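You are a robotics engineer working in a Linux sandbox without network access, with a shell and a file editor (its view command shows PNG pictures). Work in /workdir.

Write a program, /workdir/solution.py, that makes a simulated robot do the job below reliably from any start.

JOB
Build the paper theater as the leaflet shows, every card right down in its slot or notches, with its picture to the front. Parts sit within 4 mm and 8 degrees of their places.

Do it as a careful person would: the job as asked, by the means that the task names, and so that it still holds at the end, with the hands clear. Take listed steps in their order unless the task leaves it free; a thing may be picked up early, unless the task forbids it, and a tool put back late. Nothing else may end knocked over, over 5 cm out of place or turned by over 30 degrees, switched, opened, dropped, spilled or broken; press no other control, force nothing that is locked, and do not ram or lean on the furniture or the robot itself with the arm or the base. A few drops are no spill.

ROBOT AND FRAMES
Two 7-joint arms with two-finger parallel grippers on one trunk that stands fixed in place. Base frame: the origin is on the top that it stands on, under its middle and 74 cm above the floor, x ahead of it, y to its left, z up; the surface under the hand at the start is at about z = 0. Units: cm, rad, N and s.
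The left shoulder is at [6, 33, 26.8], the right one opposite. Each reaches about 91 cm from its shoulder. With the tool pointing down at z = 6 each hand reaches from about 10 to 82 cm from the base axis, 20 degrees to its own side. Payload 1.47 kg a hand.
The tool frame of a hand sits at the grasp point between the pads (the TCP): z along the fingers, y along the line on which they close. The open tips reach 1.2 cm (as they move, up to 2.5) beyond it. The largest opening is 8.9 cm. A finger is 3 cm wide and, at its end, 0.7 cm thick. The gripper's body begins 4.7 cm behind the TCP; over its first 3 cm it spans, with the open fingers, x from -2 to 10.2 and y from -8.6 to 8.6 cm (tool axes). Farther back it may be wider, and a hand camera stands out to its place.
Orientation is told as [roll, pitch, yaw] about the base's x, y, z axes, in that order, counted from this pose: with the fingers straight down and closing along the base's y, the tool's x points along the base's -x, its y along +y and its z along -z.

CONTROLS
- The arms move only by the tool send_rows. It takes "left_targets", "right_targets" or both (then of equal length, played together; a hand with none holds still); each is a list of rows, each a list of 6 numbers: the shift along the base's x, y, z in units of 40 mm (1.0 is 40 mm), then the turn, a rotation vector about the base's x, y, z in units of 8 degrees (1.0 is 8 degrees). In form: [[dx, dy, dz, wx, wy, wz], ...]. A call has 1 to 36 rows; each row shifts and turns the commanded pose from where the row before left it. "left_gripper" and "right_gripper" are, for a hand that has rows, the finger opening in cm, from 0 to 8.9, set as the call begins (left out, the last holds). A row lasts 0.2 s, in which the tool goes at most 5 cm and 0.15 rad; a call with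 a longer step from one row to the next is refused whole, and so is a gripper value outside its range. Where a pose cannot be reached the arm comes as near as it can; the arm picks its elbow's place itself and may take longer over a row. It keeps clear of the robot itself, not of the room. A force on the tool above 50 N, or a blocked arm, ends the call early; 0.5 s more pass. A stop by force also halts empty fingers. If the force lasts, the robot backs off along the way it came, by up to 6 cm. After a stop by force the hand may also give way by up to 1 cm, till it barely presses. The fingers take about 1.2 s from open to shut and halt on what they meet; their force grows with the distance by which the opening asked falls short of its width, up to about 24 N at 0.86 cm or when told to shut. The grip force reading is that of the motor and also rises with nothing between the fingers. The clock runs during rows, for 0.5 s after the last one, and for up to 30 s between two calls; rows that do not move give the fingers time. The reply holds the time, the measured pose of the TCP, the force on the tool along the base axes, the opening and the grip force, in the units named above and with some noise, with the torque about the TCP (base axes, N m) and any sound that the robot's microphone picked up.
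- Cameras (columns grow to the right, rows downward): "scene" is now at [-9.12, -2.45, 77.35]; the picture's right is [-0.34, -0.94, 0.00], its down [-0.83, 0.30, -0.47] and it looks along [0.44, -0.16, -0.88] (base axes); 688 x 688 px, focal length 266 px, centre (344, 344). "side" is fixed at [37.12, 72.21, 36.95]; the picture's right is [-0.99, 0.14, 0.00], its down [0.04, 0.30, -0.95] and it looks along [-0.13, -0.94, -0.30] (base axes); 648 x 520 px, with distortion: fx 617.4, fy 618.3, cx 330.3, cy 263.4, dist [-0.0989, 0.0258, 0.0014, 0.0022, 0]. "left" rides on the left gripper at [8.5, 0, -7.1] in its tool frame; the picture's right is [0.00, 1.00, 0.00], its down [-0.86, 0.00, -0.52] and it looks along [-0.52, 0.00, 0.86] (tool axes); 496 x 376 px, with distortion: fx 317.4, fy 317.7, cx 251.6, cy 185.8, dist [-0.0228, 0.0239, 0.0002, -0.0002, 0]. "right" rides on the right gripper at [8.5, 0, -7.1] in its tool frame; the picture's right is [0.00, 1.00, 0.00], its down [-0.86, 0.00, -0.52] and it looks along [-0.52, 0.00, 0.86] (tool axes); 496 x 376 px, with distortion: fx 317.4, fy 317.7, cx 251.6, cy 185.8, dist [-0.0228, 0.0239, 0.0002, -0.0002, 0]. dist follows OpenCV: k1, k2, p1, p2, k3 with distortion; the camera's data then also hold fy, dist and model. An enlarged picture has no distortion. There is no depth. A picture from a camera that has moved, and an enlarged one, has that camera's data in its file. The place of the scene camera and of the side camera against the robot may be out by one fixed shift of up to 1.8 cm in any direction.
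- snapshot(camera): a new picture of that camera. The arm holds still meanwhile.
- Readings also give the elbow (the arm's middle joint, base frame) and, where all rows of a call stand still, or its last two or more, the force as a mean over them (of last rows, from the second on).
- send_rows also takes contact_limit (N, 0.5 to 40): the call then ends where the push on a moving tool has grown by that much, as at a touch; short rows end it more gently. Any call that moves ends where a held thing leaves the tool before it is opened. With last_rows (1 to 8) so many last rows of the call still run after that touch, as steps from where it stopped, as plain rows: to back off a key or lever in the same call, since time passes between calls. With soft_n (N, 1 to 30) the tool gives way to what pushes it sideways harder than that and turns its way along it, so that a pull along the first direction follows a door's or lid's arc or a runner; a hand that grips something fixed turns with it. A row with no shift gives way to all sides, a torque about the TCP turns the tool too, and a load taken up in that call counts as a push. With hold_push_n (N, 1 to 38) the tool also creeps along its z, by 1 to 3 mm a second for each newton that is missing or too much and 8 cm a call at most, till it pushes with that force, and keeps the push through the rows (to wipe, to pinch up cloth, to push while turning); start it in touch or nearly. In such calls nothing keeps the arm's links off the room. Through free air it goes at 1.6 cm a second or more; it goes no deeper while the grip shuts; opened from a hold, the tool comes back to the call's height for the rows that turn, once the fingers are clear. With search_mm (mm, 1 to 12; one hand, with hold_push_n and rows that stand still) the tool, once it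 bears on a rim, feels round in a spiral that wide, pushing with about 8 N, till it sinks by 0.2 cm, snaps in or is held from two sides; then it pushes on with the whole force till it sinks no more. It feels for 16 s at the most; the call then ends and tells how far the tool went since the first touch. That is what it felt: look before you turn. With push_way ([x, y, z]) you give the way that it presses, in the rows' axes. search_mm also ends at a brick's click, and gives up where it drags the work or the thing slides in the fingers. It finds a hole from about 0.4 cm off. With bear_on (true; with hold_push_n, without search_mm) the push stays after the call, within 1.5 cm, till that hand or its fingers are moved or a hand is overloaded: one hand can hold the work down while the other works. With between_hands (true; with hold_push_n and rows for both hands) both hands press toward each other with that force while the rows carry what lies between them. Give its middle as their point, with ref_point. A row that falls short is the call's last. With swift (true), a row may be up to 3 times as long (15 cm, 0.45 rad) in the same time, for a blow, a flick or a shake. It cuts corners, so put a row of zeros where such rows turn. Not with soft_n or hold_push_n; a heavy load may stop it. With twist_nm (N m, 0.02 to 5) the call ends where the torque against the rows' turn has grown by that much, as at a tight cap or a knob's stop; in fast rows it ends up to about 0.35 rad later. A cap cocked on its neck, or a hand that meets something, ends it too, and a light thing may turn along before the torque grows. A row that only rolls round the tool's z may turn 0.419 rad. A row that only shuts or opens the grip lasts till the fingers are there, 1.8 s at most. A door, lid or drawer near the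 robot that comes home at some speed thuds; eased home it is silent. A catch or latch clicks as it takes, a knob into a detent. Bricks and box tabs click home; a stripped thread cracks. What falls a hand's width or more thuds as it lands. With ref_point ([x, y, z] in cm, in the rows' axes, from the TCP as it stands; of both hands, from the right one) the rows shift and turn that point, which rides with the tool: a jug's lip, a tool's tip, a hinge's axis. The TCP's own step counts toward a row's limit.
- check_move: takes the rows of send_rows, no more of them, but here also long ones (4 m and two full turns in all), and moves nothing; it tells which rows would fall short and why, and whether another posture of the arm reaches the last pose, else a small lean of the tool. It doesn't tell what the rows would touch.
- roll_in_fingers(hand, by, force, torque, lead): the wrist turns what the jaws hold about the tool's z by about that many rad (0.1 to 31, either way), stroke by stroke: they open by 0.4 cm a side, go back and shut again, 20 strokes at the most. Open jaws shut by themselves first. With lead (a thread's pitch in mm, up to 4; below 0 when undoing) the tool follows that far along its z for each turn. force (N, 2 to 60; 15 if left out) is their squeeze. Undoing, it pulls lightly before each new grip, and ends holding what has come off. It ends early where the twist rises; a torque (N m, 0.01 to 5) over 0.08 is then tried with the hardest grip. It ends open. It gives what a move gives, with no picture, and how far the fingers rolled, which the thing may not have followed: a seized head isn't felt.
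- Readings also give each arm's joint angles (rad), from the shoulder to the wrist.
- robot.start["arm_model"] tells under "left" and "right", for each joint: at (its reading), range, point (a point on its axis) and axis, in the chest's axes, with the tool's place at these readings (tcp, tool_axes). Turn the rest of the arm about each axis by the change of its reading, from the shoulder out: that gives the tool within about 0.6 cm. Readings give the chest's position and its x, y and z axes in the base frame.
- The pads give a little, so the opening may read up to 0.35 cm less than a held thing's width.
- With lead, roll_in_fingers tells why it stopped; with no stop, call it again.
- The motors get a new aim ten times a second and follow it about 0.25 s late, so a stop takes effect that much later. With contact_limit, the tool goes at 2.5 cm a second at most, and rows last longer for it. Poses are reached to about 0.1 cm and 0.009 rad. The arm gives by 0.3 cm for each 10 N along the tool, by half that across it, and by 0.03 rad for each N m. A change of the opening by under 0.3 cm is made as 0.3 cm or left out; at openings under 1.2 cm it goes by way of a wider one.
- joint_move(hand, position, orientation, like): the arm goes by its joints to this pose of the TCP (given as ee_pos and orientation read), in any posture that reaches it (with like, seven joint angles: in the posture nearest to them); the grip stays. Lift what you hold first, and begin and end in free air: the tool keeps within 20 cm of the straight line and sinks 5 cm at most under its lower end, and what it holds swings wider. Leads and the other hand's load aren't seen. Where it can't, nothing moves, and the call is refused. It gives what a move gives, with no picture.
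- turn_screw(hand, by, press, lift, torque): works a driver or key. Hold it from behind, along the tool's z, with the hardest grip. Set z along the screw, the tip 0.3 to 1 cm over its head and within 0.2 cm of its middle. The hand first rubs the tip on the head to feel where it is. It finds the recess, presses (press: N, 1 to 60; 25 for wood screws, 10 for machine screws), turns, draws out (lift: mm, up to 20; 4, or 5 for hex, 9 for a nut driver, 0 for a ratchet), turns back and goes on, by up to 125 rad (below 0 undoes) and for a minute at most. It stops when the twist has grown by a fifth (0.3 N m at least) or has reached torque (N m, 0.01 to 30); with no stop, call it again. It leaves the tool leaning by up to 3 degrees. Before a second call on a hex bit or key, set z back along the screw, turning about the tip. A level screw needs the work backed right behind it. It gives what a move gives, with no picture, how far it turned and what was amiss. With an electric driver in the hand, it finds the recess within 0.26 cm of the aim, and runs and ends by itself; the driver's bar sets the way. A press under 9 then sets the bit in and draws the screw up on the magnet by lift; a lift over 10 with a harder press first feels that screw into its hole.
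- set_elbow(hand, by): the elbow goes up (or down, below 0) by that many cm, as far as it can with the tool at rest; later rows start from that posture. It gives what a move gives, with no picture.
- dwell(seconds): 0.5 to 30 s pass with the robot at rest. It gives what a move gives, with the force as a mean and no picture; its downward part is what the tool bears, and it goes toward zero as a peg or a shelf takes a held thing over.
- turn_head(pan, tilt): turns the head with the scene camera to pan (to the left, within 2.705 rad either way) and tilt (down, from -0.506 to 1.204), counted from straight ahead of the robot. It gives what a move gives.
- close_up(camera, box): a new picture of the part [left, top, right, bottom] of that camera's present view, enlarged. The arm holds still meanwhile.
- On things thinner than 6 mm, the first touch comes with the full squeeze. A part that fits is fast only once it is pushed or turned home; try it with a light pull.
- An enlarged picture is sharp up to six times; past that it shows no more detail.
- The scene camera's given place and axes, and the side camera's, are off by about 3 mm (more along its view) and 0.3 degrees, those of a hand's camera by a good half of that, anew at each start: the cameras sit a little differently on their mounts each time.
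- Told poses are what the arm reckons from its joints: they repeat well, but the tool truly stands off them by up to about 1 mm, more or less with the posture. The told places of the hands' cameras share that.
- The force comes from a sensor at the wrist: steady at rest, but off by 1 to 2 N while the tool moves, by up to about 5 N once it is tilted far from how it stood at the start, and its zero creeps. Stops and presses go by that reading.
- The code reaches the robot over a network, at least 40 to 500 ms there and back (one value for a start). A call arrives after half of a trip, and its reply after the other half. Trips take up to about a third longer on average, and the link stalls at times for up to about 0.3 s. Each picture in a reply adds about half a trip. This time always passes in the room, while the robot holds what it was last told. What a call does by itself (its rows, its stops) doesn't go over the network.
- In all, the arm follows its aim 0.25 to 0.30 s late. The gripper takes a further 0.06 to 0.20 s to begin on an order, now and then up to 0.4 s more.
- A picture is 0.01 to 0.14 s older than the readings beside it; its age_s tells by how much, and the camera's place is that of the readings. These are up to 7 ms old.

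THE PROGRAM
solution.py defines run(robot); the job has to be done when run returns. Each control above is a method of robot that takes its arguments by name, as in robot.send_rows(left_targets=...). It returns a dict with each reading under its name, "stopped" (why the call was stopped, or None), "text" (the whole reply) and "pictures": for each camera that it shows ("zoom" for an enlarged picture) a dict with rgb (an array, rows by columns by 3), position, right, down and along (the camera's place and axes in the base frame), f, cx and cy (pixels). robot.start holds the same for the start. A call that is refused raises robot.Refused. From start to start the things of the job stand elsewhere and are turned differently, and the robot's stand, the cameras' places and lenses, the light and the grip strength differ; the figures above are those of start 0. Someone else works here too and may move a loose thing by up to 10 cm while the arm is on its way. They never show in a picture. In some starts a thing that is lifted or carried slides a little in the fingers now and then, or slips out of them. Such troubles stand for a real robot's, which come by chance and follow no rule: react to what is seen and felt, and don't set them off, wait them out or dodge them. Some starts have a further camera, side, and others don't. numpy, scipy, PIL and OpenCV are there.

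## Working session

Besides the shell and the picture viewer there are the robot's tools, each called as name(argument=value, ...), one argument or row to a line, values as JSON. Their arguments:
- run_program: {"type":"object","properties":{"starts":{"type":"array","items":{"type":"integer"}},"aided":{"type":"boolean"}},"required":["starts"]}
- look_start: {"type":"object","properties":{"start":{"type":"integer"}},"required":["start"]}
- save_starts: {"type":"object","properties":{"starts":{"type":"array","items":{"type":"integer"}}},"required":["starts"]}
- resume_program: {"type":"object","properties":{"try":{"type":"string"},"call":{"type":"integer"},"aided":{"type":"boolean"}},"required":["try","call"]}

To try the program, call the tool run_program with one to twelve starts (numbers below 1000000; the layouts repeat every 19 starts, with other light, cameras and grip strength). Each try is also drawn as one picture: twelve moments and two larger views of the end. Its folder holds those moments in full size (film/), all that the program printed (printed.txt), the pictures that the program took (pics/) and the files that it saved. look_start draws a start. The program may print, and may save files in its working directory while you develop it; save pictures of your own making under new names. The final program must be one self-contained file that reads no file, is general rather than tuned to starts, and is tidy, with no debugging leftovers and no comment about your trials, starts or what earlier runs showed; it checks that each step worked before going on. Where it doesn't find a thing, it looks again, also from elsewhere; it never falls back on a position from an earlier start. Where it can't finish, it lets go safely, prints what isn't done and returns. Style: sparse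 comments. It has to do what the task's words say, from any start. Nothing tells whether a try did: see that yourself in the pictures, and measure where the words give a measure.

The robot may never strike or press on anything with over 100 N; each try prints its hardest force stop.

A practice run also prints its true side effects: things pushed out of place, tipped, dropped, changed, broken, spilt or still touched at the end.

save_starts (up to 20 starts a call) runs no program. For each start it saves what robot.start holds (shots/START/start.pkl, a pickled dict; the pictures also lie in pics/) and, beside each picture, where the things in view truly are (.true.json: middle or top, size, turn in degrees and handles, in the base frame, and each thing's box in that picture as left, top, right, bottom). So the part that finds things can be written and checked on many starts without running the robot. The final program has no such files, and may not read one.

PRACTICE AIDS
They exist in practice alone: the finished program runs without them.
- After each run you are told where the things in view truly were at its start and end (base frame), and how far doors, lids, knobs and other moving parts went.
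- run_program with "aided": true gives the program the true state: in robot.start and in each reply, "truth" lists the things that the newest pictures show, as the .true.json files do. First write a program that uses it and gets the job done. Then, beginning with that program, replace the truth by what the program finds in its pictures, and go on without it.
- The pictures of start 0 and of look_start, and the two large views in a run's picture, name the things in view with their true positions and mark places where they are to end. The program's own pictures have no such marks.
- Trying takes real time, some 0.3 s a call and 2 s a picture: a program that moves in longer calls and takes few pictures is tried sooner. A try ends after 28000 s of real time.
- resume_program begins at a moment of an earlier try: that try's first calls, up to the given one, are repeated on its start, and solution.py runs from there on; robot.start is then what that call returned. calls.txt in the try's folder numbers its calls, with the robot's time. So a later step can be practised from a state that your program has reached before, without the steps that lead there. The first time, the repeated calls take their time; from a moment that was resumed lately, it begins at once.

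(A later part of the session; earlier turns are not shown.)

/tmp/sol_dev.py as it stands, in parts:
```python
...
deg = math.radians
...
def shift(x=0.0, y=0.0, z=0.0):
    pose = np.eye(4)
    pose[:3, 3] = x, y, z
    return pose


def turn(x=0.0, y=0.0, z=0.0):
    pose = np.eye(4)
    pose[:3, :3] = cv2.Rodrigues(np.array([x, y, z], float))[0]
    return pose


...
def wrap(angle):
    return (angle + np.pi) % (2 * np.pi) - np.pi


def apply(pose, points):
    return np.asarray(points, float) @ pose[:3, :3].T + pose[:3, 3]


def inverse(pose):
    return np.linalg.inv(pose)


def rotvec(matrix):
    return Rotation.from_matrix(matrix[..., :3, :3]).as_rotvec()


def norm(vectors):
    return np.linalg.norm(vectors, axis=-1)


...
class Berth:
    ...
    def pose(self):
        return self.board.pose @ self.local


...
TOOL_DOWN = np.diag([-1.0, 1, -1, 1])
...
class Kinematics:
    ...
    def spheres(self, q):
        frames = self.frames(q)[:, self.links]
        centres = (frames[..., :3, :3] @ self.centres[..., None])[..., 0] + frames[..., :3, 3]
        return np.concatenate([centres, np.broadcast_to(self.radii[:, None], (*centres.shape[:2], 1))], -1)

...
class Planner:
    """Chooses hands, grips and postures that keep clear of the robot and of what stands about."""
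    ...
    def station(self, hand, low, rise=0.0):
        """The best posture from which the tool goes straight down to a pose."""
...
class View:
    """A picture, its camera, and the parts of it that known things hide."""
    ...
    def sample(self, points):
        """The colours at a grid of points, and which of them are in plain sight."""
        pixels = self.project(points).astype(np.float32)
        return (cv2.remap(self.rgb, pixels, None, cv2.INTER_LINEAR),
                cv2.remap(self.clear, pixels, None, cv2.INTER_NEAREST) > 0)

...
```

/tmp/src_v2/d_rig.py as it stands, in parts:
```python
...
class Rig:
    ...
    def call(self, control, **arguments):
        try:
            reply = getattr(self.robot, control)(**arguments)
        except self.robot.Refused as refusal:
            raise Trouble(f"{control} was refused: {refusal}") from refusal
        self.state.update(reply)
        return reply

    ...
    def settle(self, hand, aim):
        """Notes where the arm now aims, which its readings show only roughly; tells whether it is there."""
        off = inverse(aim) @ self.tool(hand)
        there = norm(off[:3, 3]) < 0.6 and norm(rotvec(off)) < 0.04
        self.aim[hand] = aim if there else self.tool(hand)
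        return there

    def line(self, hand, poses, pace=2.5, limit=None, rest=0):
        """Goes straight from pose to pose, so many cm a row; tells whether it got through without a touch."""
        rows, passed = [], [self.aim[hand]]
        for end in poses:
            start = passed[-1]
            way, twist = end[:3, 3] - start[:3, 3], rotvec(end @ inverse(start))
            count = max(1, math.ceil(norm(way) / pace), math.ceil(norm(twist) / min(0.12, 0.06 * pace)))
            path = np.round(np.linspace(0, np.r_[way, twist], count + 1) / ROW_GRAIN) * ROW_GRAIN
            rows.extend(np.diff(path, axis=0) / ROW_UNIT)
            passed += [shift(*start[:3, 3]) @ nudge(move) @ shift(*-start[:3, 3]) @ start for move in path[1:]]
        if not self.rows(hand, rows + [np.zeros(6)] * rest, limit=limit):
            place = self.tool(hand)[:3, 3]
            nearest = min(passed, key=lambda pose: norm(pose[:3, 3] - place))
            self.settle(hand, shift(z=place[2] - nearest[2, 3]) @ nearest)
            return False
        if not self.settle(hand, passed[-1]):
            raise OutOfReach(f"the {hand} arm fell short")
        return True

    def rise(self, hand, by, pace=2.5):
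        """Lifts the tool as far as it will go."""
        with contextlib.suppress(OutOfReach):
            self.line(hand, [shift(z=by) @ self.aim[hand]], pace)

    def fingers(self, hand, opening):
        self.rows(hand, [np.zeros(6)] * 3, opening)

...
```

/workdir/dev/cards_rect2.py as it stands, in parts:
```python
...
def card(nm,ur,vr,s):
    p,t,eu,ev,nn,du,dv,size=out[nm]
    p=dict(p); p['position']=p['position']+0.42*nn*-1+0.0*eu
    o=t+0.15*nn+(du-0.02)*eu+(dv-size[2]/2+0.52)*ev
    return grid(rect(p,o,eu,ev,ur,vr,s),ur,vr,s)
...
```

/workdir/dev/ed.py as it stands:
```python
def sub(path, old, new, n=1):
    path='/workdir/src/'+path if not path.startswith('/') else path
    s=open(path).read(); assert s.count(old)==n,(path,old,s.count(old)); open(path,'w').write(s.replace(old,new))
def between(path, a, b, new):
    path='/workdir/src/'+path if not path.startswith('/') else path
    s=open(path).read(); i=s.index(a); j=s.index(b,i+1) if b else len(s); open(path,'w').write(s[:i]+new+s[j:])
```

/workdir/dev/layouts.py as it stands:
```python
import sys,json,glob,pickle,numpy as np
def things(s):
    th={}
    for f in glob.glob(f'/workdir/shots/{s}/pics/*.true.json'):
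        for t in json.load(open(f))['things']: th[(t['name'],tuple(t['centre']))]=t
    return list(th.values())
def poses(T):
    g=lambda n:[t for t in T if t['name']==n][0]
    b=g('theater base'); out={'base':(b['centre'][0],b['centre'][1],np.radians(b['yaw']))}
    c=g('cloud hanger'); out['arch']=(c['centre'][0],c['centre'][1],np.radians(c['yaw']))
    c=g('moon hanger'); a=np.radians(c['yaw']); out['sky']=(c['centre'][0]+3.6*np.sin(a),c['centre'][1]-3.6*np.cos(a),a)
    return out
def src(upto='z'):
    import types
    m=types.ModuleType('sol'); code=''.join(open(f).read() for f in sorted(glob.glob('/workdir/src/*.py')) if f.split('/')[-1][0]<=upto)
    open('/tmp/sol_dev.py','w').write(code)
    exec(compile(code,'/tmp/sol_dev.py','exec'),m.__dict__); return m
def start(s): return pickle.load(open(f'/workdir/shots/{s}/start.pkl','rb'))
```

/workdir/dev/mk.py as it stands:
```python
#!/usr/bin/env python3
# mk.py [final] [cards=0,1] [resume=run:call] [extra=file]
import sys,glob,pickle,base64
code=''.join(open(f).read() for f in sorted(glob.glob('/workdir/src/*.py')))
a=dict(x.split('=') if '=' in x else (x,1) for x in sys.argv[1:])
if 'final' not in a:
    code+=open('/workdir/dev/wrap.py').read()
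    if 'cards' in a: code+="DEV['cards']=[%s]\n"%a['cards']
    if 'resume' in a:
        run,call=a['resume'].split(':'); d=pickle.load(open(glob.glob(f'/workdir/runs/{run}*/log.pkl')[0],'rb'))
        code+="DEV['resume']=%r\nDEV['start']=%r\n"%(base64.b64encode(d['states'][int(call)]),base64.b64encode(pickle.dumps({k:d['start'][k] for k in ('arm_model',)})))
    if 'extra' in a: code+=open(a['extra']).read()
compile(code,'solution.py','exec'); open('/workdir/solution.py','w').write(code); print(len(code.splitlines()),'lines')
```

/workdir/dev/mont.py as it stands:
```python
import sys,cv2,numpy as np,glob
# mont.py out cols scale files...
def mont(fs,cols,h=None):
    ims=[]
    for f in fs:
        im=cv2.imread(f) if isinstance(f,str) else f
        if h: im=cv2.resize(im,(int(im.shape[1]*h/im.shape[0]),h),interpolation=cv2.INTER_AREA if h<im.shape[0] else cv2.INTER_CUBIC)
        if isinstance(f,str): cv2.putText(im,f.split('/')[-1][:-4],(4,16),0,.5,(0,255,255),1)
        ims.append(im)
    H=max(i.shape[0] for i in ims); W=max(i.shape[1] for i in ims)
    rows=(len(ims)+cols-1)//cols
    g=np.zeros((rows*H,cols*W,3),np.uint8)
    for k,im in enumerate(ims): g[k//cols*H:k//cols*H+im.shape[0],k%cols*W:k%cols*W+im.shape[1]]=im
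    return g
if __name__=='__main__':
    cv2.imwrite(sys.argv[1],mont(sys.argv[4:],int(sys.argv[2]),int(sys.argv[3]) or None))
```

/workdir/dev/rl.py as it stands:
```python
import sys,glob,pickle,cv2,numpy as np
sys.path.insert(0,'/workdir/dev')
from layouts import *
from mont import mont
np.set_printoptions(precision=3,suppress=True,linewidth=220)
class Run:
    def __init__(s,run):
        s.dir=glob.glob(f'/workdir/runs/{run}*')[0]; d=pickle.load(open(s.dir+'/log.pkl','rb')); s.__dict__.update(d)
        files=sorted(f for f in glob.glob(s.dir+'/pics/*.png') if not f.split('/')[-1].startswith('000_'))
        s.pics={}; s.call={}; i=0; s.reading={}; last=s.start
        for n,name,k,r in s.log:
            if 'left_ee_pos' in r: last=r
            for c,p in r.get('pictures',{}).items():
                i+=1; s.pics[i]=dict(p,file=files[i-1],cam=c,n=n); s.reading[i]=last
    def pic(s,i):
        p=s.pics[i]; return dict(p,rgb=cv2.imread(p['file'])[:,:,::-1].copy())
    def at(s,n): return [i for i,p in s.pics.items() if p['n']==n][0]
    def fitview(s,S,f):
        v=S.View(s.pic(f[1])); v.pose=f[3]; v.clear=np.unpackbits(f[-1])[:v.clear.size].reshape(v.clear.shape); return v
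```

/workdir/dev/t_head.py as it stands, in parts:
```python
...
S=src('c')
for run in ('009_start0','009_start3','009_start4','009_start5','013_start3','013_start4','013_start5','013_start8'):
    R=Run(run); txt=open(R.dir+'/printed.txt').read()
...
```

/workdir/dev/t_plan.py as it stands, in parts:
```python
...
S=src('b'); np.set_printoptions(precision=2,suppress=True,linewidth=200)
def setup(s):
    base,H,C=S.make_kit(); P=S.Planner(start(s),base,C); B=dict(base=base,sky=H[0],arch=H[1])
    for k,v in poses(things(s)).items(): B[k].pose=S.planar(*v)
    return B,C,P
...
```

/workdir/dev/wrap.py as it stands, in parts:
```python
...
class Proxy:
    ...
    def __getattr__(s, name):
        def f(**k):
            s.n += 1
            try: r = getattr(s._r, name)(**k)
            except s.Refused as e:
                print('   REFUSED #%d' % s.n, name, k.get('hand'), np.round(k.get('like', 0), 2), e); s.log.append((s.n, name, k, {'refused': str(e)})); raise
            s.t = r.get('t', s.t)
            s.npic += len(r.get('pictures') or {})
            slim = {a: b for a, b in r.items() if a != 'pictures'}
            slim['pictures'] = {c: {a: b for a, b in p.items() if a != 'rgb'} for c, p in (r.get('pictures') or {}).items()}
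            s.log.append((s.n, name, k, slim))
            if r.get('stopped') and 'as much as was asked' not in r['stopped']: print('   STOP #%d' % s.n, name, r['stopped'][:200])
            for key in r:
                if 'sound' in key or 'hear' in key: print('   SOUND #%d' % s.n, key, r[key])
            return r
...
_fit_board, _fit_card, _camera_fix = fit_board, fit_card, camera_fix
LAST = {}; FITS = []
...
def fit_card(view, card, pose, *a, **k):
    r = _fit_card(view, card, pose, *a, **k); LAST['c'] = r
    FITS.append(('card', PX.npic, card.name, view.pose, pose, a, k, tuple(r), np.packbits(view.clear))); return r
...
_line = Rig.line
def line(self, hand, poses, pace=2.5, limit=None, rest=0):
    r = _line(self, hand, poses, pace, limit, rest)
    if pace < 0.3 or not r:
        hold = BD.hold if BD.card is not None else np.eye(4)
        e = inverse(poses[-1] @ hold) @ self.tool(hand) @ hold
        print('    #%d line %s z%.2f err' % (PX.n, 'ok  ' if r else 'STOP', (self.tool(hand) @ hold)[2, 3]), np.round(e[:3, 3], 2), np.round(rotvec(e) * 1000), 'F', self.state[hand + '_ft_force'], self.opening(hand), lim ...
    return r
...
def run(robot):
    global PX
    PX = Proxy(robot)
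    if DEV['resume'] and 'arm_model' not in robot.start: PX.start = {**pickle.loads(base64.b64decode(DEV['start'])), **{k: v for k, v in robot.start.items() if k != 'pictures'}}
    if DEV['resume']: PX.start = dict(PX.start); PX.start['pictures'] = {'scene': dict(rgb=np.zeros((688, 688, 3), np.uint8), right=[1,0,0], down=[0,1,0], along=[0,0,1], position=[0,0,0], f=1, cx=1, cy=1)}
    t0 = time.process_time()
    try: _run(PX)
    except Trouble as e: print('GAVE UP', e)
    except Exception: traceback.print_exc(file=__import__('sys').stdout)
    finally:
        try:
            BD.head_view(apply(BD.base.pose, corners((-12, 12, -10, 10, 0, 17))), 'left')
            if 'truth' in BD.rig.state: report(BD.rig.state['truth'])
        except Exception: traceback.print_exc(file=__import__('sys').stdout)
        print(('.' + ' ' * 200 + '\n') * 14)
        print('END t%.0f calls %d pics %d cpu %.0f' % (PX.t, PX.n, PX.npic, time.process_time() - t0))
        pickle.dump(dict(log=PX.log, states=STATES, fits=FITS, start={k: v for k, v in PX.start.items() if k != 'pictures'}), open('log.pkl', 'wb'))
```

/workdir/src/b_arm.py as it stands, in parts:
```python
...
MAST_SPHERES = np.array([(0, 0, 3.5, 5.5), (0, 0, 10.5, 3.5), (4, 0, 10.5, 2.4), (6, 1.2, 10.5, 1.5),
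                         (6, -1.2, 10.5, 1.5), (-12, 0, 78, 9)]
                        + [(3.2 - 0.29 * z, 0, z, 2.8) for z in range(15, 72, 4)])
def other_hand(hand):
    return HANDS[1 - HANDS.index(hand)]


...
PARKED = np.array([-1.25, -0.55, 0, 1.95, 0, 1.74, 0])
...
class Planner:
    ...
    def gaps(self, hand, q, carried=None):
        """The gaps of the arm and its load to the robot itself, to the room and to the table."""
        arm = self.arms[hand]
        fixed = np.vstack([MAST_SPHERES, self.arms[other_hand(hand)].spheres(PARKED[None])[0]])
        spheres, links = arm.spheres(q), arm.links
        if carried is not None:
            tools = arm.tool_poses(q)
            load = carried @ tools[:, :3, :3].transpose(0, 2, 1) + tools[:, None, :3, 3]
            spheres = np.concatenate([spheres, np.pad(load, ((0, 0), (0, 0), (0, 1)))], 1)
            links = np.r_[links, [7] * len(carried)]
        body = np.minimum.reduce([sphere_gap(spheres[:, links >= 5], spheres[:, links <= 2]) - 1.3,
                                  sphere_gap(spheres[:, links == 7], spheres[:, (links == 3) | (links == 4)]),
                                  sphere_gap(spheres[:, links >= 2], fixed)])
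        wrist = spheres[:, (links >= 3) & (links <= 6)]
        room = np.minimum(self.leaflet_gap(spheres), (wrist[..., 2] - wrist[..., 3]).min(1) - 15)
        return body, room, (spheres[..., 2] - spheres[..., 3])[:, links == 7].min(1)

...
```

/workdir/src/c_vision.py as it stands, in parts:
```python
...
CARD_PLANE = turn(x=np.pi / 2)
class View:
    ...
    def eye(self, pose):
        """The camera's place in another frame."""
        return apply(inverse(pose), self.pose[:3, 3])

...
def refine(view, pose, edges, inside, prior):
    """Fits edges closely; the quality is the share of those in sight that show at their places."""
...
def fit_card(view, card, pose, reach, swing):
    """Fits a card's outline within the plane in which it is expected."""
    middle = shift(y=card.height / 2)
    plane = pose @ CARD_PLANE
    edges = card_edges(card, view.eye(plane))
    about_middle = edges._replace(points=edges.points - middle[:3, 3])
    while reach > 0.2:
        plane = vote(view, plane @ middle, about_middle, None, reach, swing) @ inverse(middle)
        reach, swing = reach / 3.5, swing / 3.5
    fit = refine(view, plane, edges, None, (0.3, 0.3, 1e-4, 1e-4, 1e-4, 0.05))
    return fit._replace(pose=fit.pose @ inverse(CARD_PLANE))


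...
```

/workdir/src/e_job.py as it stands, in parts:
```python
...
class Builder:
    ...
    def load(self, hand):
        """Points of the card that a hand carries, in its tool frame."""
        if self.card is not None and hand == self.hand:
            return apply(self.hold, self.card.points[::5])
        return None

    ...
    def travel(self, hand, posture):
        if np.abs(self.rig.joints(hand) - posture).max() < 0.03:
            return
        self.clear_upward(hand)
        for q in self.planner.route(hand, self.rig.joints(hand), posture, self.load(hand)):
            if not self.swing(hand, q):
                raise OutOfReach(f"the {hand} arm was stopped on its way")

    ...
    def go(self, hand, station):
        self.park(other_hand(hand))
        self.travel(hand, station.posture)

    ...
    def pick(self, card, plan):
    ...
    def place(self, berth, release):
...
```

View /tmp/m.png

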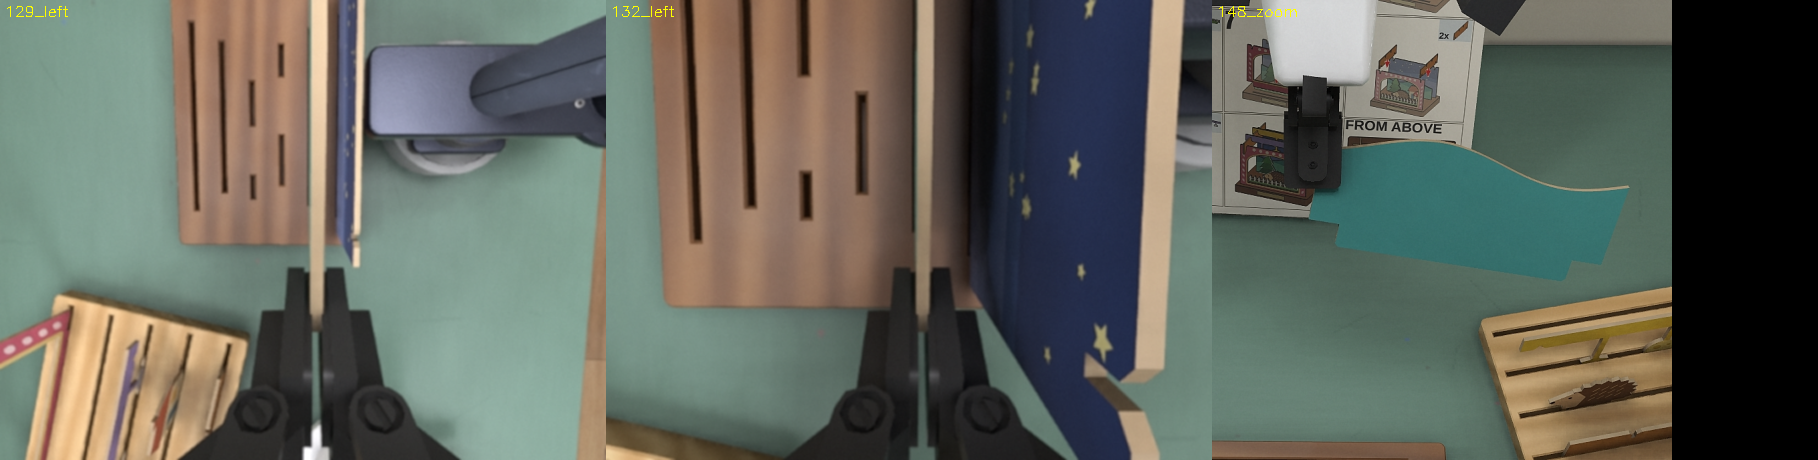

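```bash
cd /workdir; cat > /tmp/e.py <<'E'
import sys; sys.path.insert(0,'/workdir/dev')
from ed import *
sub('c_vision.py','''"""Fits a card's outline within the plane in which it is expected."""''','''"""Fits a card's outline in the plane in which it is expected."""''')
sub('c_vision.py','''    fit = refine(view, plane, edges, None, (0.3, 0.3, 1e-4, 1e-4, 1e-4, 0.05))
    return fit._replace(pose=fit.pose @ inverse(CARD_PLANE))''','''    fit = refine(view, plane, edges, None, (0.3, 0.3, 1, 1e-4, 1e-4, 0.05))
    sight = view.eye(fit.pose @ middle)
    onto_plane = shift(*-(inverse(plane) @ fit.pose)[2, 3] * sight / sight[2])
    return fit._replace(pose=fit.pose @ onto_plane @ inverse(CARD_PLANE))''')
sub('d_rig.py','''            place = self.tool(hand)[:3, 3]
            nearest = min(passed, key=lambda pose: norm(pose[:3, 3] - place))
            self.settle(hand, shift(z=place[2] - nearest[2, 3]) @ nearest)''','''            tool = self.tool(hand)
            nearest = min(passed, key=lambda pose: norm((pose - tool)[:3, 3]) + 20 * norm(rotvec(inverse(pose) @ tool)))
            self.settle(hand, shift(z=tool[2, 3] - nearest[2, 3]) @ nearest)''')
sub('d_rig.py','norm(rotvec(off)) < 0.04','norm(rotvec(off)) < 0.025')
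sub('/workdir/dev/wrap.py',"r = _fit_card(view, card, pose, *a, **k); LAST['c'] = r","r = _fit_card(view, card, pose, *a, **k); LAST['c'] = r if LAST.get('cn') != PX.n or r.quality > LAST['c'].quality else LAST['c']; LAST['cn'] = PX.n")
E
python3 /tmp/e.py
cat > dev/x_lift.py <<'E'

def truth_of(b, name, cam='scene'):
    if cam: b.rig.call('snapshot', camera=cam)
    ts = [t for t in b.rig.state['truth'] if t['name'].startswith(name)]
    return ts[0] if ts else None
def tline(t): return t and (t['centre'], t['yaw'], t['tilt'], t['foot_top_z'])
def lay(b, card, x, y, yaw):
    plan = b.planner.plan(card, []); b.pick(card, plan); h = plan.hand
    tool = shift(x, y, 0.35) @ turn(z=yaw) @ turn(x=-deg(50)) @ inverse(plan.hold)
    st = b.planner.station(h, tool, 14); print('lay station', st.cost)
    b.go(h, st); b.rig.line(h, [tool], 1); b.rig.fingers(h, 3)
    b.rig.line(h, [tool @ shift(z=-8)], 1); b.card = None; card.berth = None; b.rig.rise(h, 8)
    print('laid', tline(truth_of(b, card.name, h))); return h
def flat_pose(b, card, h):
    t = truth_of(b, card.name, h) or truth_of(b, card.name)
    return shift(*t['centre']) @ turn(z=deg(t['yaw'])) @ turn(x=-np.pi / 2) @ shift(z=-card.height / 2)
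def tip_of(o): return 2.45 - 1.25 * (o / 8.9) ** 2
def try_lift(b, card, h, lean, climb, way=2.5, end='top', opening=3.0, pace=0.15):
    P = flat_pose(b, card, h)
    out = P[:3, 2] * (1 if end == 'top' else -1); edge = apply(P, (card.crown, 0, card.height) if end == 'top' else (0, 0, 0)); edge[2] = 0
    F = shift(*edge) @ turn(z=math.atan2(out[1], out[0]) - np.pi / 2)   # y outward, z up
    sts = []
    for flip in (0, np.pi):
        tool = F @ shift(0, 0.6, 0.7 * math.sin(lean)) @ turn(x=-lean) @ shift(0, -opening / 2, 0) @ turn(z=flip) @ TOOL_DOWN @ shift(z=-tip_of(opening))
        sts.append(b.planner.station(h, tool, 10))
    st = min(sts, key=lambda s: s.cost); tool = st.low
    b.rig.fingers(h, opening); b.travel(h, st.posture)
    b.rig.line(h, [shift(z=0.8) @ tool], 1.5); b.rig.line(h, [shift(z=-0.5) @ tool], 0.1, 2.5)
    z = b.rig.tool(h)[2, 3] - tool[2, 3]
    t0 = shift(z=z + 0.03) @ tool; t1 = shift(*(-0.9 * out)) @ t0
    _line(b.rig, h, [t0, t1], 0.15, None, 1)
    a = tline(truth_of(b, card.name, h))
    t2 = shift(*(-way * math.cos(climb) * out + (0, 0, way * math.sin(climb)))) @ t1
    _line(b.rig, h, [t2], pace, None, 1)
    print('LIFT', card.name, end, 'lean %.0f climb %.0f cost %.1f touch %.2f' % (math.degrees(lean), math.degrees(climb), st.cost, z), a, '->', tline(truth_of(b, card.name, h)), b.rig.state[h + '_ft_force'])
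    _line(b.rig, h, [shift(*(1.5 * out)) @ t2, shift(z=8) @ shift(*(1.5 * out)) @ t2], 1)
def _run(robot):
    b = Builder(robot); card = b.cards[0]
    h = lay(b, card, 24, -2, deg(180))
    for lean, climb, end in ((10, 20, 'top'), (20, 45, 'foot'), (5, 45, 'top'), (20, 15, 'foot'), (30, 30, 'top')):
        try_lift(b, card, h, deg(lean), deg(climb), end=end)
E
python3 dev/mk.py resume=014_start11:42 extra=dev/x_lift.py; sed -n 40,46p runs/014_start11/calls.txt
```

```text
1482 lines
40 63.4 s joint_move
41 65.8 s joint_move
42 66.1 s close_up
43 69.6 s send_rows
44 72.3 s joint_move
45 72.5 s snapshot
46 78.9 s send_rows
```

```bash
cd /workdir; export OMP_NUM_THREADS=1 OPENBLAS_NUM_THREADS=1; cat > dev/t_reach.py <<'E'
import sys; sys.path.insert(0,'/workdir/dev')
from t_plan import *
B,C,P=setup(11); lean=np.radians(float(sys.argv[1])); z=float(sys.argv[2])
print('each cell: 8 azimuths of the side the hand comes from (0=+x, 45, ...): L/R/B/. ; rows x, cols y')
for x in (12,20,28,36,44,52):
    row=[]
    for y in (40,28,16,0):
        s=''
        for az in np.radians(np.arange(0,360,45)):
            ok=[]
            for h in S.HANDS:
                c=min(P.station(h,S.shift(x,y,z)@S.turn(z=az-np.pi/2)@S.turn(x=-lean)@S.turn(z=f)@S.TOOL_DOWN@S.shift(z=-S.TIP),8).cost for f in (0,np.pi)); ok.append(c<11)
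            s+='.LRB'[ok[0]+2*ok[1]]
        row.append(s)
    print(x,'  '.join(row),flush=True)
E
sed -i 's/(wrist\[..., 2\] - wrist\[..., 3\]).min(1) - 15/(wrist[..., 2] - wrist[..., 3]).min(1) - 9/' src/b_arm.py; (python3 dev/t_reach.py 45 3 > /tmp/p1.txt & python3 dev/t_reach.py 25 1 > /tmp/p2.txt; wait); cat /tmp/p1.txt /tmp/p2.txt;  sed -i 's/(wrist\[..., 2\] - wrist\[..., 3\]).min(1) - 9/(wrist[..., 2] - wrist[..., 3]).min(1) - 15/' src/b_arm.py
```

```text
each cell: 8 azimuths of the side the hand comes from (0=+x, 45, ...): L/R/B/. ; rows x, cols y
12 LLLL...L  R....RRB  BB..B.BB  BB.....B
20 LLLL..LB  BLL..RBB  BB..RBBB  BBBB.BBB
28 LLLL..BB  LLL..BBB  BLL.BBBB  BBBBBBBB
36 LLLL.BBL  LLLL.BBB  BLLRBBBB  BBBBBBBB
44 .LLLLBBL  .LLLBBBB  .LLBBBBB  .LBBBBBR
52 ........  ........  ........  ........
each cell: 8 azimuths of the side the hand comes from (0=+x, 45, ...): L/R/B/. ; rows x, cols y
12 .L......  ........  BR..RBBB  BBB...BB
20 LLL....B  BL....BB  BB..RBBB  BBBBBBBB
28 LLLL..BB  BLL..BBB  BBB.BBBB  BBBBBBBB
36 LLLLLBBL  LLLLBBBB  BBBBBBBB  BBBBBBBB
44 .LLLLBLL  .LLLBBBB  .LLBBBBB  .BBBBBBB
52 ........  ........  ........  ........
```

```bash
cd /workdir; python3 - <<'E'
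import sys; sys.path.insert(0,'/workdir/dev')
from ed import *
between('/workdir/dev/x_lift.py','def _run',None,'''_gaps = Planner.gaps
def gaps(self, hand, q, carried=None):
    a, b, c = _gaps(self, hand, q, carried); return a, b + 5, c
Planner.gaps = gaps
def _run(robot):
    b = Builder(robot); card = b.cards[4]
    h = lay(b, card, 19, -3, 0)
    for lean, climb, end in ((10, 20, 'foot'), (20, 45, 'top'), (3, 45, 'foot'), (20, 15, 'top'), (20, 30, 'foot'), (30, 30, 'top')):
        try_lift(b, card, h, deg(lean), deg(climb), end=end, way=2)
''')
E
python3 dev/mk.py resume=014_start11:42 extra=dev/x_lift.py
```

```text
1486 lines
```

resume_program(
  try="014_start11",
  call=42,
  aided=true,
)

```text
start 11: the program ran to its end; ended at 93 s after 12 calls; force stops 0; side effects: theater hedgehog is still touched; picture: runs/015_start11/film.png
truly, at the start (base frame, cm): theater base middle [36.0, -1.4, 1.1], turned -96.0 degrees; night sky card middle [47.0, -31.3, 7.5], turned -98.0 degrees; hill card middle [44.5, 25.1, 4.3], turned -74.0 degrees; pine tree card middle [38.9, -35.4, 5.2], turned -98.0 degrees; cottage card middle [38.7, 19.3, 4.4], turned -74.0 degrees; hedgehog card middle [40.2, -26.0, 3.2], turned -98.0 degrees; toadstool card middle [36.2, 27.9, 3.6], turned -74.0 degrees; fence card middle [32.4, -29.3, 2.4], turned -98.0 degrees; stage arch middle [48.2, 26.2, 7.5], turned -74.0 degrees; notched rail middle [34.1, 22.1, 2.2], turned -74.0 degrees; notched rail middle [36.0, -29.8, 2.2], turned -98.0 degrees; moon hanger middle [43.1, -30.8, 4.0], turned -98.0 degrees; cloud hanger middle [41.1, 24.1, 3.3], turned -74.0 degrees; leaflet middle [64.6, -1.6, 13.3], turned -89.0 degrees; card holder middle [39.6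, -30.3, 0.9], turned -98.0 degrees; card holder middle [41.1, 24.1, 0.9], turned -74.0 degrees
truly, at the end (base frame, cm): theater base middle [36.0, -1.4, 1.1], turned -96.0 degrees; night sky card middle [47.0, -31.3, 7.5], turned -98.0 degrees; hill card middle [44.5, 25.1, 4.3], turned -74.0 degrees; pine tree card middle [38.9, -35.4, 5.2], turned -98.0 degrees; cottage card middle [38.7, 19.3, 4.4], turned -74.0 degrees; hedgehog card middle [18.8, -0.9, 15.0], turned 0.0 degrees; toadstool card middle [36.2, 27.9, 3.6], turned -74.0 degrees; fence card middle [32.4, -29.3, 2.4], turned -98.0 degrees; stage arch middle [48.2, 26.2, 7.5], turned -74.0 degrees; notched rail middle [34.1, 22.1, 2.2], turned -74.0 degrees; notched rail middle [36.0, -29.8, 2.2], turned -98.0 degrees; moon hanger middle [43.1, -30.8, 4.0], turned -98.0 degrees; cloud hanger middle [41.1, 24.1, 3.3], turned -74.0 degrees; card holder middle [41.1, 24.1, 0.9], turned -74.0 degrees; card holder middle [39.6, -30.3, 0.9], turned -98.0 degrees
                                            
.                                                                                                                                                                                                        
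.                                                                                                                                                                                                        
.                                                                                                                                                                                                        
.                                                                                                                                                                                                        
.                                                                                                                                                                                                        
.                                                                                                                                                                                                        
.                                                                                                                                                                                                        
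.                                                                                                                                                                                                        
.                                                                                                                                                                                                        
.                                                                                                                                                                                                        
.                                                                                                                                                                                                        
.                                                                                                                                                                                                        

END t92 calls 12 pics 3 cpu 0
```

```bash
cd /workdir; ls runs | tail -n 1; grep -v '^\.' runs/015*/printed.txt | cut -c1-260
```

```text
015_start11
== hedgehog #0 t0 right cost 0.0 lean 0 u 0.5
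  #3 look (39.55 -30.35 -97.78°) q1.00 n95 reach 0 d(-0.27 -0.38 -0.19°)
  #5 look (39.56 -30.38 -97.89°) q1.00 n54 reach 0 d(0.02 0.02 -0.11°)
lay station 4.330909726158882
GAVE UP the right arm fell short
TRUTH bad=12: BAD night 28.56 8.13 -0.20 y-2 t2 | BAD hill -27.26 2.02 -0.15 y22 t0 | BAD pine 38.10 5.31 -0.15 y-2 t0 | BAD cottage -24.27 -0.72 -0.15 y22 t0 | BAD hedgehog 2.54 -15.96 11.60 y96 t50 | BAD toadstool -34.75 -1.73 -0.24 y22 t0 | BAD fence 28.12 

END t92 calls 12 pics 3 cpu 0
```

```bash
cd /workdir; cat > /tmp/a.py <<'E'
import sys; sys.path.insert(0,'/workdir/dev')
from rl import *
R=Run('015')
for n,name,k,r in R.log[-4:-1]: print(n,name,{a:(b if len(str(b))<200 else len(b)) for a,b in k.items()},r['right_ee_pos'],r['right_joint angles'],r['text'][:400])
E
python3 /tmp/a.py; tail -n 5 runs/015*/calls.txt
```

```text
9 send_rows {'right_targets': 7} [40.02, -26.73, 25.15] [0.188, -0.436, -0.007, 2.393, -0.002, 1.185, -1.246] t: 88.9
left_ee_pos: [15.22, 60.69, 43.32]
left_orientation: [-0.002, 0.003, -1.892]
left_ft_force: [0.3, 0.0, 0.2]
left_ft_torque: [0.0, 0.05, -0.01]
left_opening: 8.88
left_grasp_force: 0.1
left_joint angles: [-1.208, -0.553, -0.026, 1.953, -0.016, 1.738, 0.017]
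left_elbow: [1.99, 22.8, 54.51]
right_ee_pos: [40.02, -26.73, 25.15]
right_orientation: [-0.002, 0.002, -1.712]
right_ft_force: [0.1, -
10 joint_move {'hand': 'right', 'position': [19.499999991478255, 1.328151064478007, 17.981749984874426], 'orientation': [-0.8726646248714223, -2.950264477163955e-10, 2.6723467883016383e-10], 'like': [1.3621673748488894, 0.42414407065501203, -0.03850439482405327, 1.7129228593732015, -0.18294060651392727, 1.855814282625586, -1.7933364952943458]} [19.43, 1.34, 17.99] [1.316, 0.424, 0.017, 1.712, -0.195, 1.861, -1.777] t: 91.2
left_ee_pos: [15.2, 60.7, 43.32]
left_orientation: [-0.002, 0.003, -1.892]
left_ft_force: [0.2, 0.0, 0.2]
left_ft_torque: [0.0, 0.03, -0.01]
left_opening: 8.88
left_grasp_force: 0.0
left_joint angles: [-1.208, -0.553, -0.026, 1.953, -0.016, 1.738, 0.017]
left_elbow: [1.99, 22.8, 54.51]
right_ee_pos: [19.43, 1.34, 17.99]
right_orientation: [-0.875, -0.002, 0.0]
right_ft_force: [-1.0, -0.8, 
11 send_rows {'right_targets': 14} [19.47, 1.33, 16.94] [1.312, 0.436, 0.021, 1.724, -0.195, 1.836, -1.77] t: 92.3
left_ee_pos: [15.22, 60.69, 43.32]
left_orientation: [-0.002, 0.003, -1.892]
left_ft_force: [0.3, 0.0, 0.3]
left_ft_torque: [0.01, 0.04, 0.0]
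left_opening: 8.88
left_grasp_force: 0.2
left_joint angles: [-1.208, -0.553, -0.026, 1.953, -0.016, 1.738, 0.019]
left_elbow: [1.99, 22.8, 54.51]
right_ee_pos: [19.47, 1.33, 16.94]
right_orientation: [-0.873, 0.0, -0.002]
right_ft_force: [-0.7, -0.8,
50 86.7 s send_rows
51 88.9 s send_rows
52 91.2 s joint_move
53 92.3 s send_rows
54 92.6 s close_up
```

```bash
cd /workdir; cat > /tmp/a.py <<'E'
import sys; sys.path.insert(0,'/workdir/dev')
from rl import *
R=Run('015')
n,name,k,r=R.log[-2]; print(r['text'][400:]); print({a:b for a,b in r.items() if a not in('text','truth','pictures')}.keys())
E
python3 /tmp/a.py
```

```text
 1.5]
right_ft_torque: [0.28, -0.04, 0.07]
right_opening: 0.28
right_grasp_force: 25.8
right_joint angles: [1.312, 0.436, 0.021, 1.724, -0.195, 1.836, -1.77]
right_elbow: [10.31, -16.4, 51.09]
right hand out of reach, approached as far as the arm can: row 2 (row 2: the arm would meet the other arm; short by 1.0 cm and 0.0 rad)
right joints allow a turn about the tool's z of: [1.047, -1.396]
chest position: [-0.02, -0.01, 26.8]
chest axes: [[1.0, 0.0, 0.0], [0.0, 1.0, 0.0], [0.0, 0.0, 1.0]]
head pan, tilt: [-0.002, 0.998]
dict_keys(['stopped', 't', 'left_ee_pos', 'left_orientation', 'left_ft_force', 'left_ft_torque', 'left_opening', 'left_grasp_force', 'left_joint angles', 'left_elbow', 'right_ee_pos', 'right_orientation', 'right_ft_force', 'right_ft_torque', 'right_opening', 'right_grasp_force', 'right_joint angles', 'right_elbow', 'right hand out of reach, approached as far as the arm can', "right joints allow a turn about the tool's z of", 'chest position', 'chest axes', 'head pan, tilt'])
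```

```bash
cd /workdir; export OMP_NUM_THREADS=1; cat > /tmp/a.py <<'E'
import sys; sys.path.insert(0,'/workdir/dev')
from rl import *
from t_plan import setup,S
R=Run('015'); B,C,P=setup(11)
for n,name,k,r in R.log[-3:-1]:
    a=P.arms['right'].spheres(np.array([r['right_joint angles']]))[0]; b=P.arms['left'].spheres(np.array([r['left_joint angles']]))[0]
    d=np.linalg.norm(a[:,None,:3]-b[None,:,:3],axis=-1)-a[:,None,3]-b[None,:,3]
    for k in np.argsort(d,axis=None)[:3]:
        i,j=np.unravel_index(k,d.shape); print(n,round(d[i,j],2),i,P.arms['right'].links[i],a[i],j,P.arms['left'].links[j],b[j])
import glob,re,collections
for f in sorted(glob.glob('runs/*/log.pkl')):
    try: log=pickle.load(open(f,'rb'))
    except Exception: continue
    log=log['log'] if isinstance(log,dict) else log
    for e in log:
        if len(e)==4 and isinstance(e[3],dict):
            for k,v in e[3].items():
                if 'out of reach' in k: print(f,e[0],v[:140])
E
python3 /tmp/a.py | head -40
```

```text
10 1.49 23 6 [19.45 21.42 34.85  4.2 ] 7 2 [10.01 25.28 36.16  4.6 ]
10 1.73 22 6 [17.73 18.14 36.43  4.2 ] 7 2 [10.01 25.28 36.16  4.6 ]
10 1.94 23 6 [19.45 21.42 34.85  4.2 ] 6 2 [11.5  27.8  31.48  4.6 ]
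11 1.65 23 6 [19.45 21.42 33.86  4.2 ] 7 2 [10.01 25.28 36.16  4.6 ]
11 1.67 23 6 [19.45 21.42 33.86  4.2 ] 6 2 [11.5  27.8  31.48  4.6 ]
11 1.76 22 6 [17.75 18.13 35.44  4.2 ] 7 2 [10.01 25.28 36.16  4.6 ]
runs/012_start4/log.pkl 10 row 1 (row 1: the arm would meet the robot's body; short by 0.5 cm and 0.0 rad)
runs/012_start4/log.pkl 11 row 1 (row 1: the arm would meet the robot's body; short by 0.9 cm and 0.0 rad)
runs/015_start11/log.pkl 11 row 2 (row 2: the arm would meet the other arm; short by 1.0 cm and 0.0 rad)
```

```bash
cd /workdir; python3 - <<'E'
import sys; sys.path.insert(0,'/workdir/dev')
from ed import *
sub('b_arm.py','''        fixed = np.vstack([MAST_SPHERES, self.arms[other_hand(hand)].spheres(PARKED[None])[0]])''','''        fixed = np.vstack([MAST_SPHERES, self.arms[other_hand(hand)].spheres(PARKED[None])[0] + (0, 0, 0, 1.6)])''')
sub('/workdir/dev/x_lift.py','19, -3, 0)','20, -10, 0)')
sub('/workdir/dev/wrap.py',"                if 'sound' in key","                if 'out of reach' in key: print('   SHORT #%d' % s.n, r[key][:150])\n                if 'sound' in key")
sub('/workdir/dev/wrap.py',"print(('.' + ' ' * 200 + '\\n') * 14)","print('.' + ' ' * 3000 + '.')")
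E
python3 dev/mk.py resume=014_start11:42 extra=dev/x_lift.py
```

```text
1487 lines
```

resume_program(
  try="014_start11",
  call=42,
  aided=true,
)

```text
start 11: the program ran to its end; ended at 228 s after 82 calls; force stops 0; side effects: none; picture: runs/016_start11/film.png
truly, at the start (base frame, cm): theater base middle [36.0, -1.4, 1.1], turned -96.0 degrees; night sky card middle [47.0, -31.3, 7.5], turned -98.0 degrees; hill card middle [44.5, 25.1, 4.3], turned -74.0 degrees; pine tree card middle [38.9, -35.4, 5.2], turned -98.0 degrees; cottage card middle [38.7, 19.3, 4.4], turned -74.0 degrees; hedgehog card middle [40.2, -26.0, 3.2], turned -98.0 degrees; toadstool card middle [36.2, 27.9, 3.6], turned -74.0 degrees; fence card middle [32.4, -29.3, 2.4], turned -98.0 degrees; stage arch middle [48.2, 26.2, 7.5], turned -74.0 degrees; notched rail middle [34.1, 22.1, 2.2], turned -74.0 degrees; notched rail middle [36.0, -29.8, 2.2], turned -98.0 degrees; moon hanger middle [43.1, -30.8, 4.0], turned -98.0 degrees; cloud hanger middle [41.1, 24.1, 3.3], turned -74.0 degrees; leaflet middle [64.6, -1.6, 13.3], turned -89.0 degrees; card holder middle [39.6, -30.3, 0.9], turned -98.0 degrees; card holder middle [41.1, 24.1, 0.9], turned -74.0 degrees
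truly, at the end (base frame, cm): theater base middle [36.0, -1.4, 1.1], turned -96.0 degrees; night sky card middle [46.9, -31.3, 7.5], turned -98.0 degrees; hill card middle [44.5, 25.1, 4.3], turned -74.0 degrees; pine tree card middle [38.9, -35.4, 5.2], turned -98.0 degrees; cottage card middle [38.7, 19.3, 4.4], turned -74.0 degrees; hedgehog card middle [19.7, -7.6, 0.2], turned -3.0 degrees; toadstool card middle [36.2, 27.9, 3.6], turned -74.0 degrees; fence card middle [32.4, -29.3, 2.4], turned -98.0 degrees; stage arch middle [48.2, 26.2, 7.5], turned -74.0 degrees; notched rail middle [34.1, 22.1, 2.2], turned -74.0 degrees; notched rail middle [36.0, -29.8, 2.2], turned -98.0 degrees; moon hanger middle [43.1, -30.8, 4.0], turned -98.0 degrees; cloud hanger middle [41.1, 24.1, 3.3], turned -74.0 degrees; card holder middle [39.6, -30.3, 0.9], turned -98.0 degrees; card holder middle [41.1, 24.1, 0.9], turned -74.0 degrees; dauber cap middle [24.3, 57.5, 1.0], turned 90.0 degrees
                                                                                                                                                                                                                                                                                                                                                                                                                                                                                                                                                                                                                                                                                                                                                                                                                                                                                                                                                                                                                                                                                                                                                                                                                                                                                                                                                                                                                                              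                                                                                                                                                                                                                                                                                                                                                                                                                                                                                                                                                                                                                                                                                                                                                                                                                                                                                                                                                                                                                                                                                                                    .
END t228 calls 82 pics 22 cpu 1
```

```bash
cd /workdir; ls runs | tail -n 1; grep -v '^\.' runs/016*/printed.txt | cut -c1-260
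```

```text
016_start11
== hedgehog #0 t0 right cost 0.0 lean 0 u 0.5
  #3 look (39.55 -30.33 -97.78°) q1.00 n94 reach 0 d(-0.29 -0.38 -0.19°)
  #5 look (39.56 -30.39 -97.86°) q1.00 n52 reach 0 d(0.06 0.02 -0.08°)
lay station 3.237174241139142
laid ([19.7, -7.3, 0.2], -1.0, 90, [0.0, 0.3])
    #21 line STOP z2.82 err [ 0.    0.11 -0.66] [2. 2. 2.] F [0.7, 0.1, 0.0] 3.0 2.5
LIFT hedgehog foot lean 10 climb 20 cost 1.5 touch 0.17 ([19.8, -7.0, 0.2], -1.0, 90, [0.0, 0.3]) -> ([19.8, -6.6, 0.2], -1.0, 90, [0.0, 0.3]) [0.4, -0.1, -0.2]
    #32 line STOP z3.06 err [ 0.02  0.17 -0.62] [-2.  1. -3.] F [-0.4, -0.1, 1.1] 3.0 2.5
LIFT hedgehog top lean 20 climb 45 cost 0.0 touch 0.14 ([19.7, -7.0, 0.2], -1.0, 90, [0.0, 0.3]) -> ([19.7, -7.0, 0.2], -2.0, 90, [0.0, 0.3]) [0.1, -0.1, 0.2]
    #43 line STOP z2.71 err [ 0.01 -0.07 -0.79] [-0.  2. -1.] F [0.3, 0.0, 0.8] 3.0 2.5
LIFT hedgehog foot lean 3 climb 45 cost 0.4 touch 0.29 ([19.8, -6.7, 0.2], -2.0, 90, [0.0, 0.3]) -> ([19.8, -6.6, 0.2], -2.0, 90, [0.0, 0.3]) [0.6, -0.1, 0.3]
    #54 line STOP z3.06 err [-0.01  0.19 -0.61] [ 0. -2.  1.] F [-0.2, -0.3, 1.2] 3.0 2.5
LIFT hedgehog top lean 20 climb 15 cost 0.0 touch 0.14 ([19.7, -6.9, 0.2], -2.0, 90, [0.0, 0.3]) -> ([19.7, -7.6, 0.2], -2.0, 90, [0.0, 0.3]) [-0.4, -0.3, 0.8]
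    #65 line STOP z3.05 err [-0.    0.21 -0.59] [-1.  0.  2.] F [0.9, 0.3, -0.1] 3.0 2.5
LIFT hedgehog foot lean 20 climb 30 cost 8.9 touch 0.13 ([19.8, -7.3, 0.2], -2.0, 90, [0.0, 0.3]) -> ([19.8, -7.1, 0.2], -2.0, 90, [0.0, 0.3]) [0.6, -0.3, 0.0]
    #76 line STOP z3.18 err [ 0.02  0.29 -0.5 ] [-2. -1.  1.] F [-0.9, -1.4, 2.2] 2.96 2.5
LIFT hedgehog top lean 30 climb 30 cost 0.0 touch 0.08 ([19.8, -7.4, 0.2], -2.0, 90, [0.0, 0.3]) -> ([19.7, -7.6, 0.2], -3.0, 90, [0.0, 0.3]) [-0.9, -0.1, 0.8]
TRUTH bad=12: BAD night 28.57 8.03 -0.20 y-2 t2 | BAD hill -27.26 2.02 -0.15 y22 t0 | BAD pine 38.10 5.31 -0.15 y-2 t0 | BAD cottage -24.27 -0.72 -0.15 y22 t0 | BAD hedgehog 9.10 -14.35 -3.20 y93 t90 | BAD toadstool -34.75 -1.73 -0.24 y22 t0 | BAD fence 28.12 
END t228 calls 82 pics 22 cpu 1
```

```bash
cd /workdir; export OMP_NUM_THREADS=1 OPENBLAS_NUM_THREADS=1; cat > dev/t_reach2.py <<'E'
import sys; sys.path.insert(0,'/workdir/dev')
from t_plan import *
B,C,P=setup(11); A=P.arms['left']; print(A.low,A.high)
g=S.Planner.gaps
def gaps(self,h,q,c=None):
    a,b,c=g(self,h,q,c); return a,b+30,c
S.Planner.gaps=gaps
if sys.argv[1]=='drag':
  print('tool down, left hand; best cost over 8 rolls, and how many rolls <10')
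  for x in (24,18,12,6,0,-6,-12):
    print(x,'  '.join('%4.0f/%d'%(min(c),sum(k<10 for k in c)) for y in (56,50,20,17,14,11,0,-11,-16,-20) for c in [[P.station('left',S.shift(x,y,.3)@S.turn(z=r)@S.TOOL_DOWN@S.shift(z=-S.TIP)).cost for r in np.radians(np.arange(0,360,45))]]))
else:
  for x in (-6,-12):
   for y in (12,16,20,50,-16):
    out=[]
    for inc in (0,20,40):
      for az in (140,180,220):
        st=min((P.station('left',S.shift(x,y,0)@S.turn(z=np.radians(az)-np.pi/2)@S.turn(x=-np.radians(90-inc))@S.turn(z=f)@S.TOOL_DOWN@S.shift(z=-S.TIP)) for f in (0,np.pi)),key=lambda s:s.cost); out.append('%3.0f'%st.cost)
      out.append('|')
    print(x,y,' '.join(out))
E
(python3 dev/t_reach2.py drag > /tmp/p1.txt & python3 dev/t_reach2.py g > /tmp/p2.txt; wait); cat /tmp/p1.txt /tmp/p2.txt
cat > /tmp/a.py <<'E'
import sys; sys.path.insert(0,'/workdir/dev')
from rl import *
S=src('c'); ims=[]
for run in ('014_start11','014_start4','014_start3','014_start8','013_start5','009_start0'):
    R=Run(run); i=[i for i,p in R.pics.items() if p['cam']=='scene'][0]; v=S.View(R.pic(i))
    x=np.arange(80,-30,-.25); y=np.arange(80,-80,-.25); c,_=v.sample(np.stack(np.broadcast_arrays(x[:,None],y[None],0.),-1)); im=np.ascontiguousarray(c[:,:,::-1]).astype(np.uint8)
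    for X in (-20,-10,0,50,70): cv2.line(im,(0,int((80-X)*4)),(20,int((80-X)*4)),(0,0,255)); cv2.line(im,(340,int((80-X)*4)),(350,int((80-X)*4)),(0,0,255)); cv2.putText(im,str(X),(22,int((80-X)*4)+4),0,.4,(0,0,255))
    ims.append(im)
cv2.imwrite('/tmp/m.png',mont(ims,3))
E
python3 /tmp/a.py
```

```text
[-3.05 -2.02 -3.05 -0.05 -3.05 -1.66 -3.05] [3.05 2.06 3.05 3.16 3.05 3.11 3.05]
tool down, left hand; best cost over 8 rolls, and how many rolls <10
24    0/8     1/8     1/8     1/8     0/8     0/8     0/8     0/8     0/8     0/8
18    0/8     1/8     1/3     1/8     1/8     1/8     0/7     0/8     0/8     9/7
12    1/8     1/4     8/4     3/4     2/8     1/7   110/0     0/7     3/8   120/0
6    1/8     1/2    17/0     7/1     3/2     2/6   128/0     1/6     2/7   110/0
0    1/8     1/4     7/4     1/4     1/7     3/6   165/0     3/6     0/8     6/6
-6    0/8     1/8     1/3     1/8     1/8     1/7   147/0     3/3     0/8     0/7
-12    0/8     1/8     1/8     1/8     1/8     0/8   111/0     1/6     0/8     0/8
[-3.05 -2.02 -3.05 -0.05 -3.05 -1.66 -3.05] [3.05 2.06 3.05 3.16 3.05 3.11 3.05]
-6 12   0   0   0 |   0   0   0 |   0   0   0 |
-6 16   0   0   0 |   0   0   0 |   0   0   0 |
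-6 20   0   0   0 |   0   0   0 |   0   0   0 |
-6 50   0   0   0 |   0   0   0 |   0   0   0 |
-6 -16   0   0  99 |   0   0  99 |   1   0   1 |
-12 12   0   0   0 |   0   0   0 |   0   0   0 |
-12 16   0   0   0 |   0   0   0 |   0   0   0 |
-12 20   0   0   0 |   0   0   0 |   0   0   0 |
-12 50   0   0   0 |   0   0   0 |   0   0   0 |
-12 -16   0  99  99 |   0   0  99 |   1   0  99 |
```

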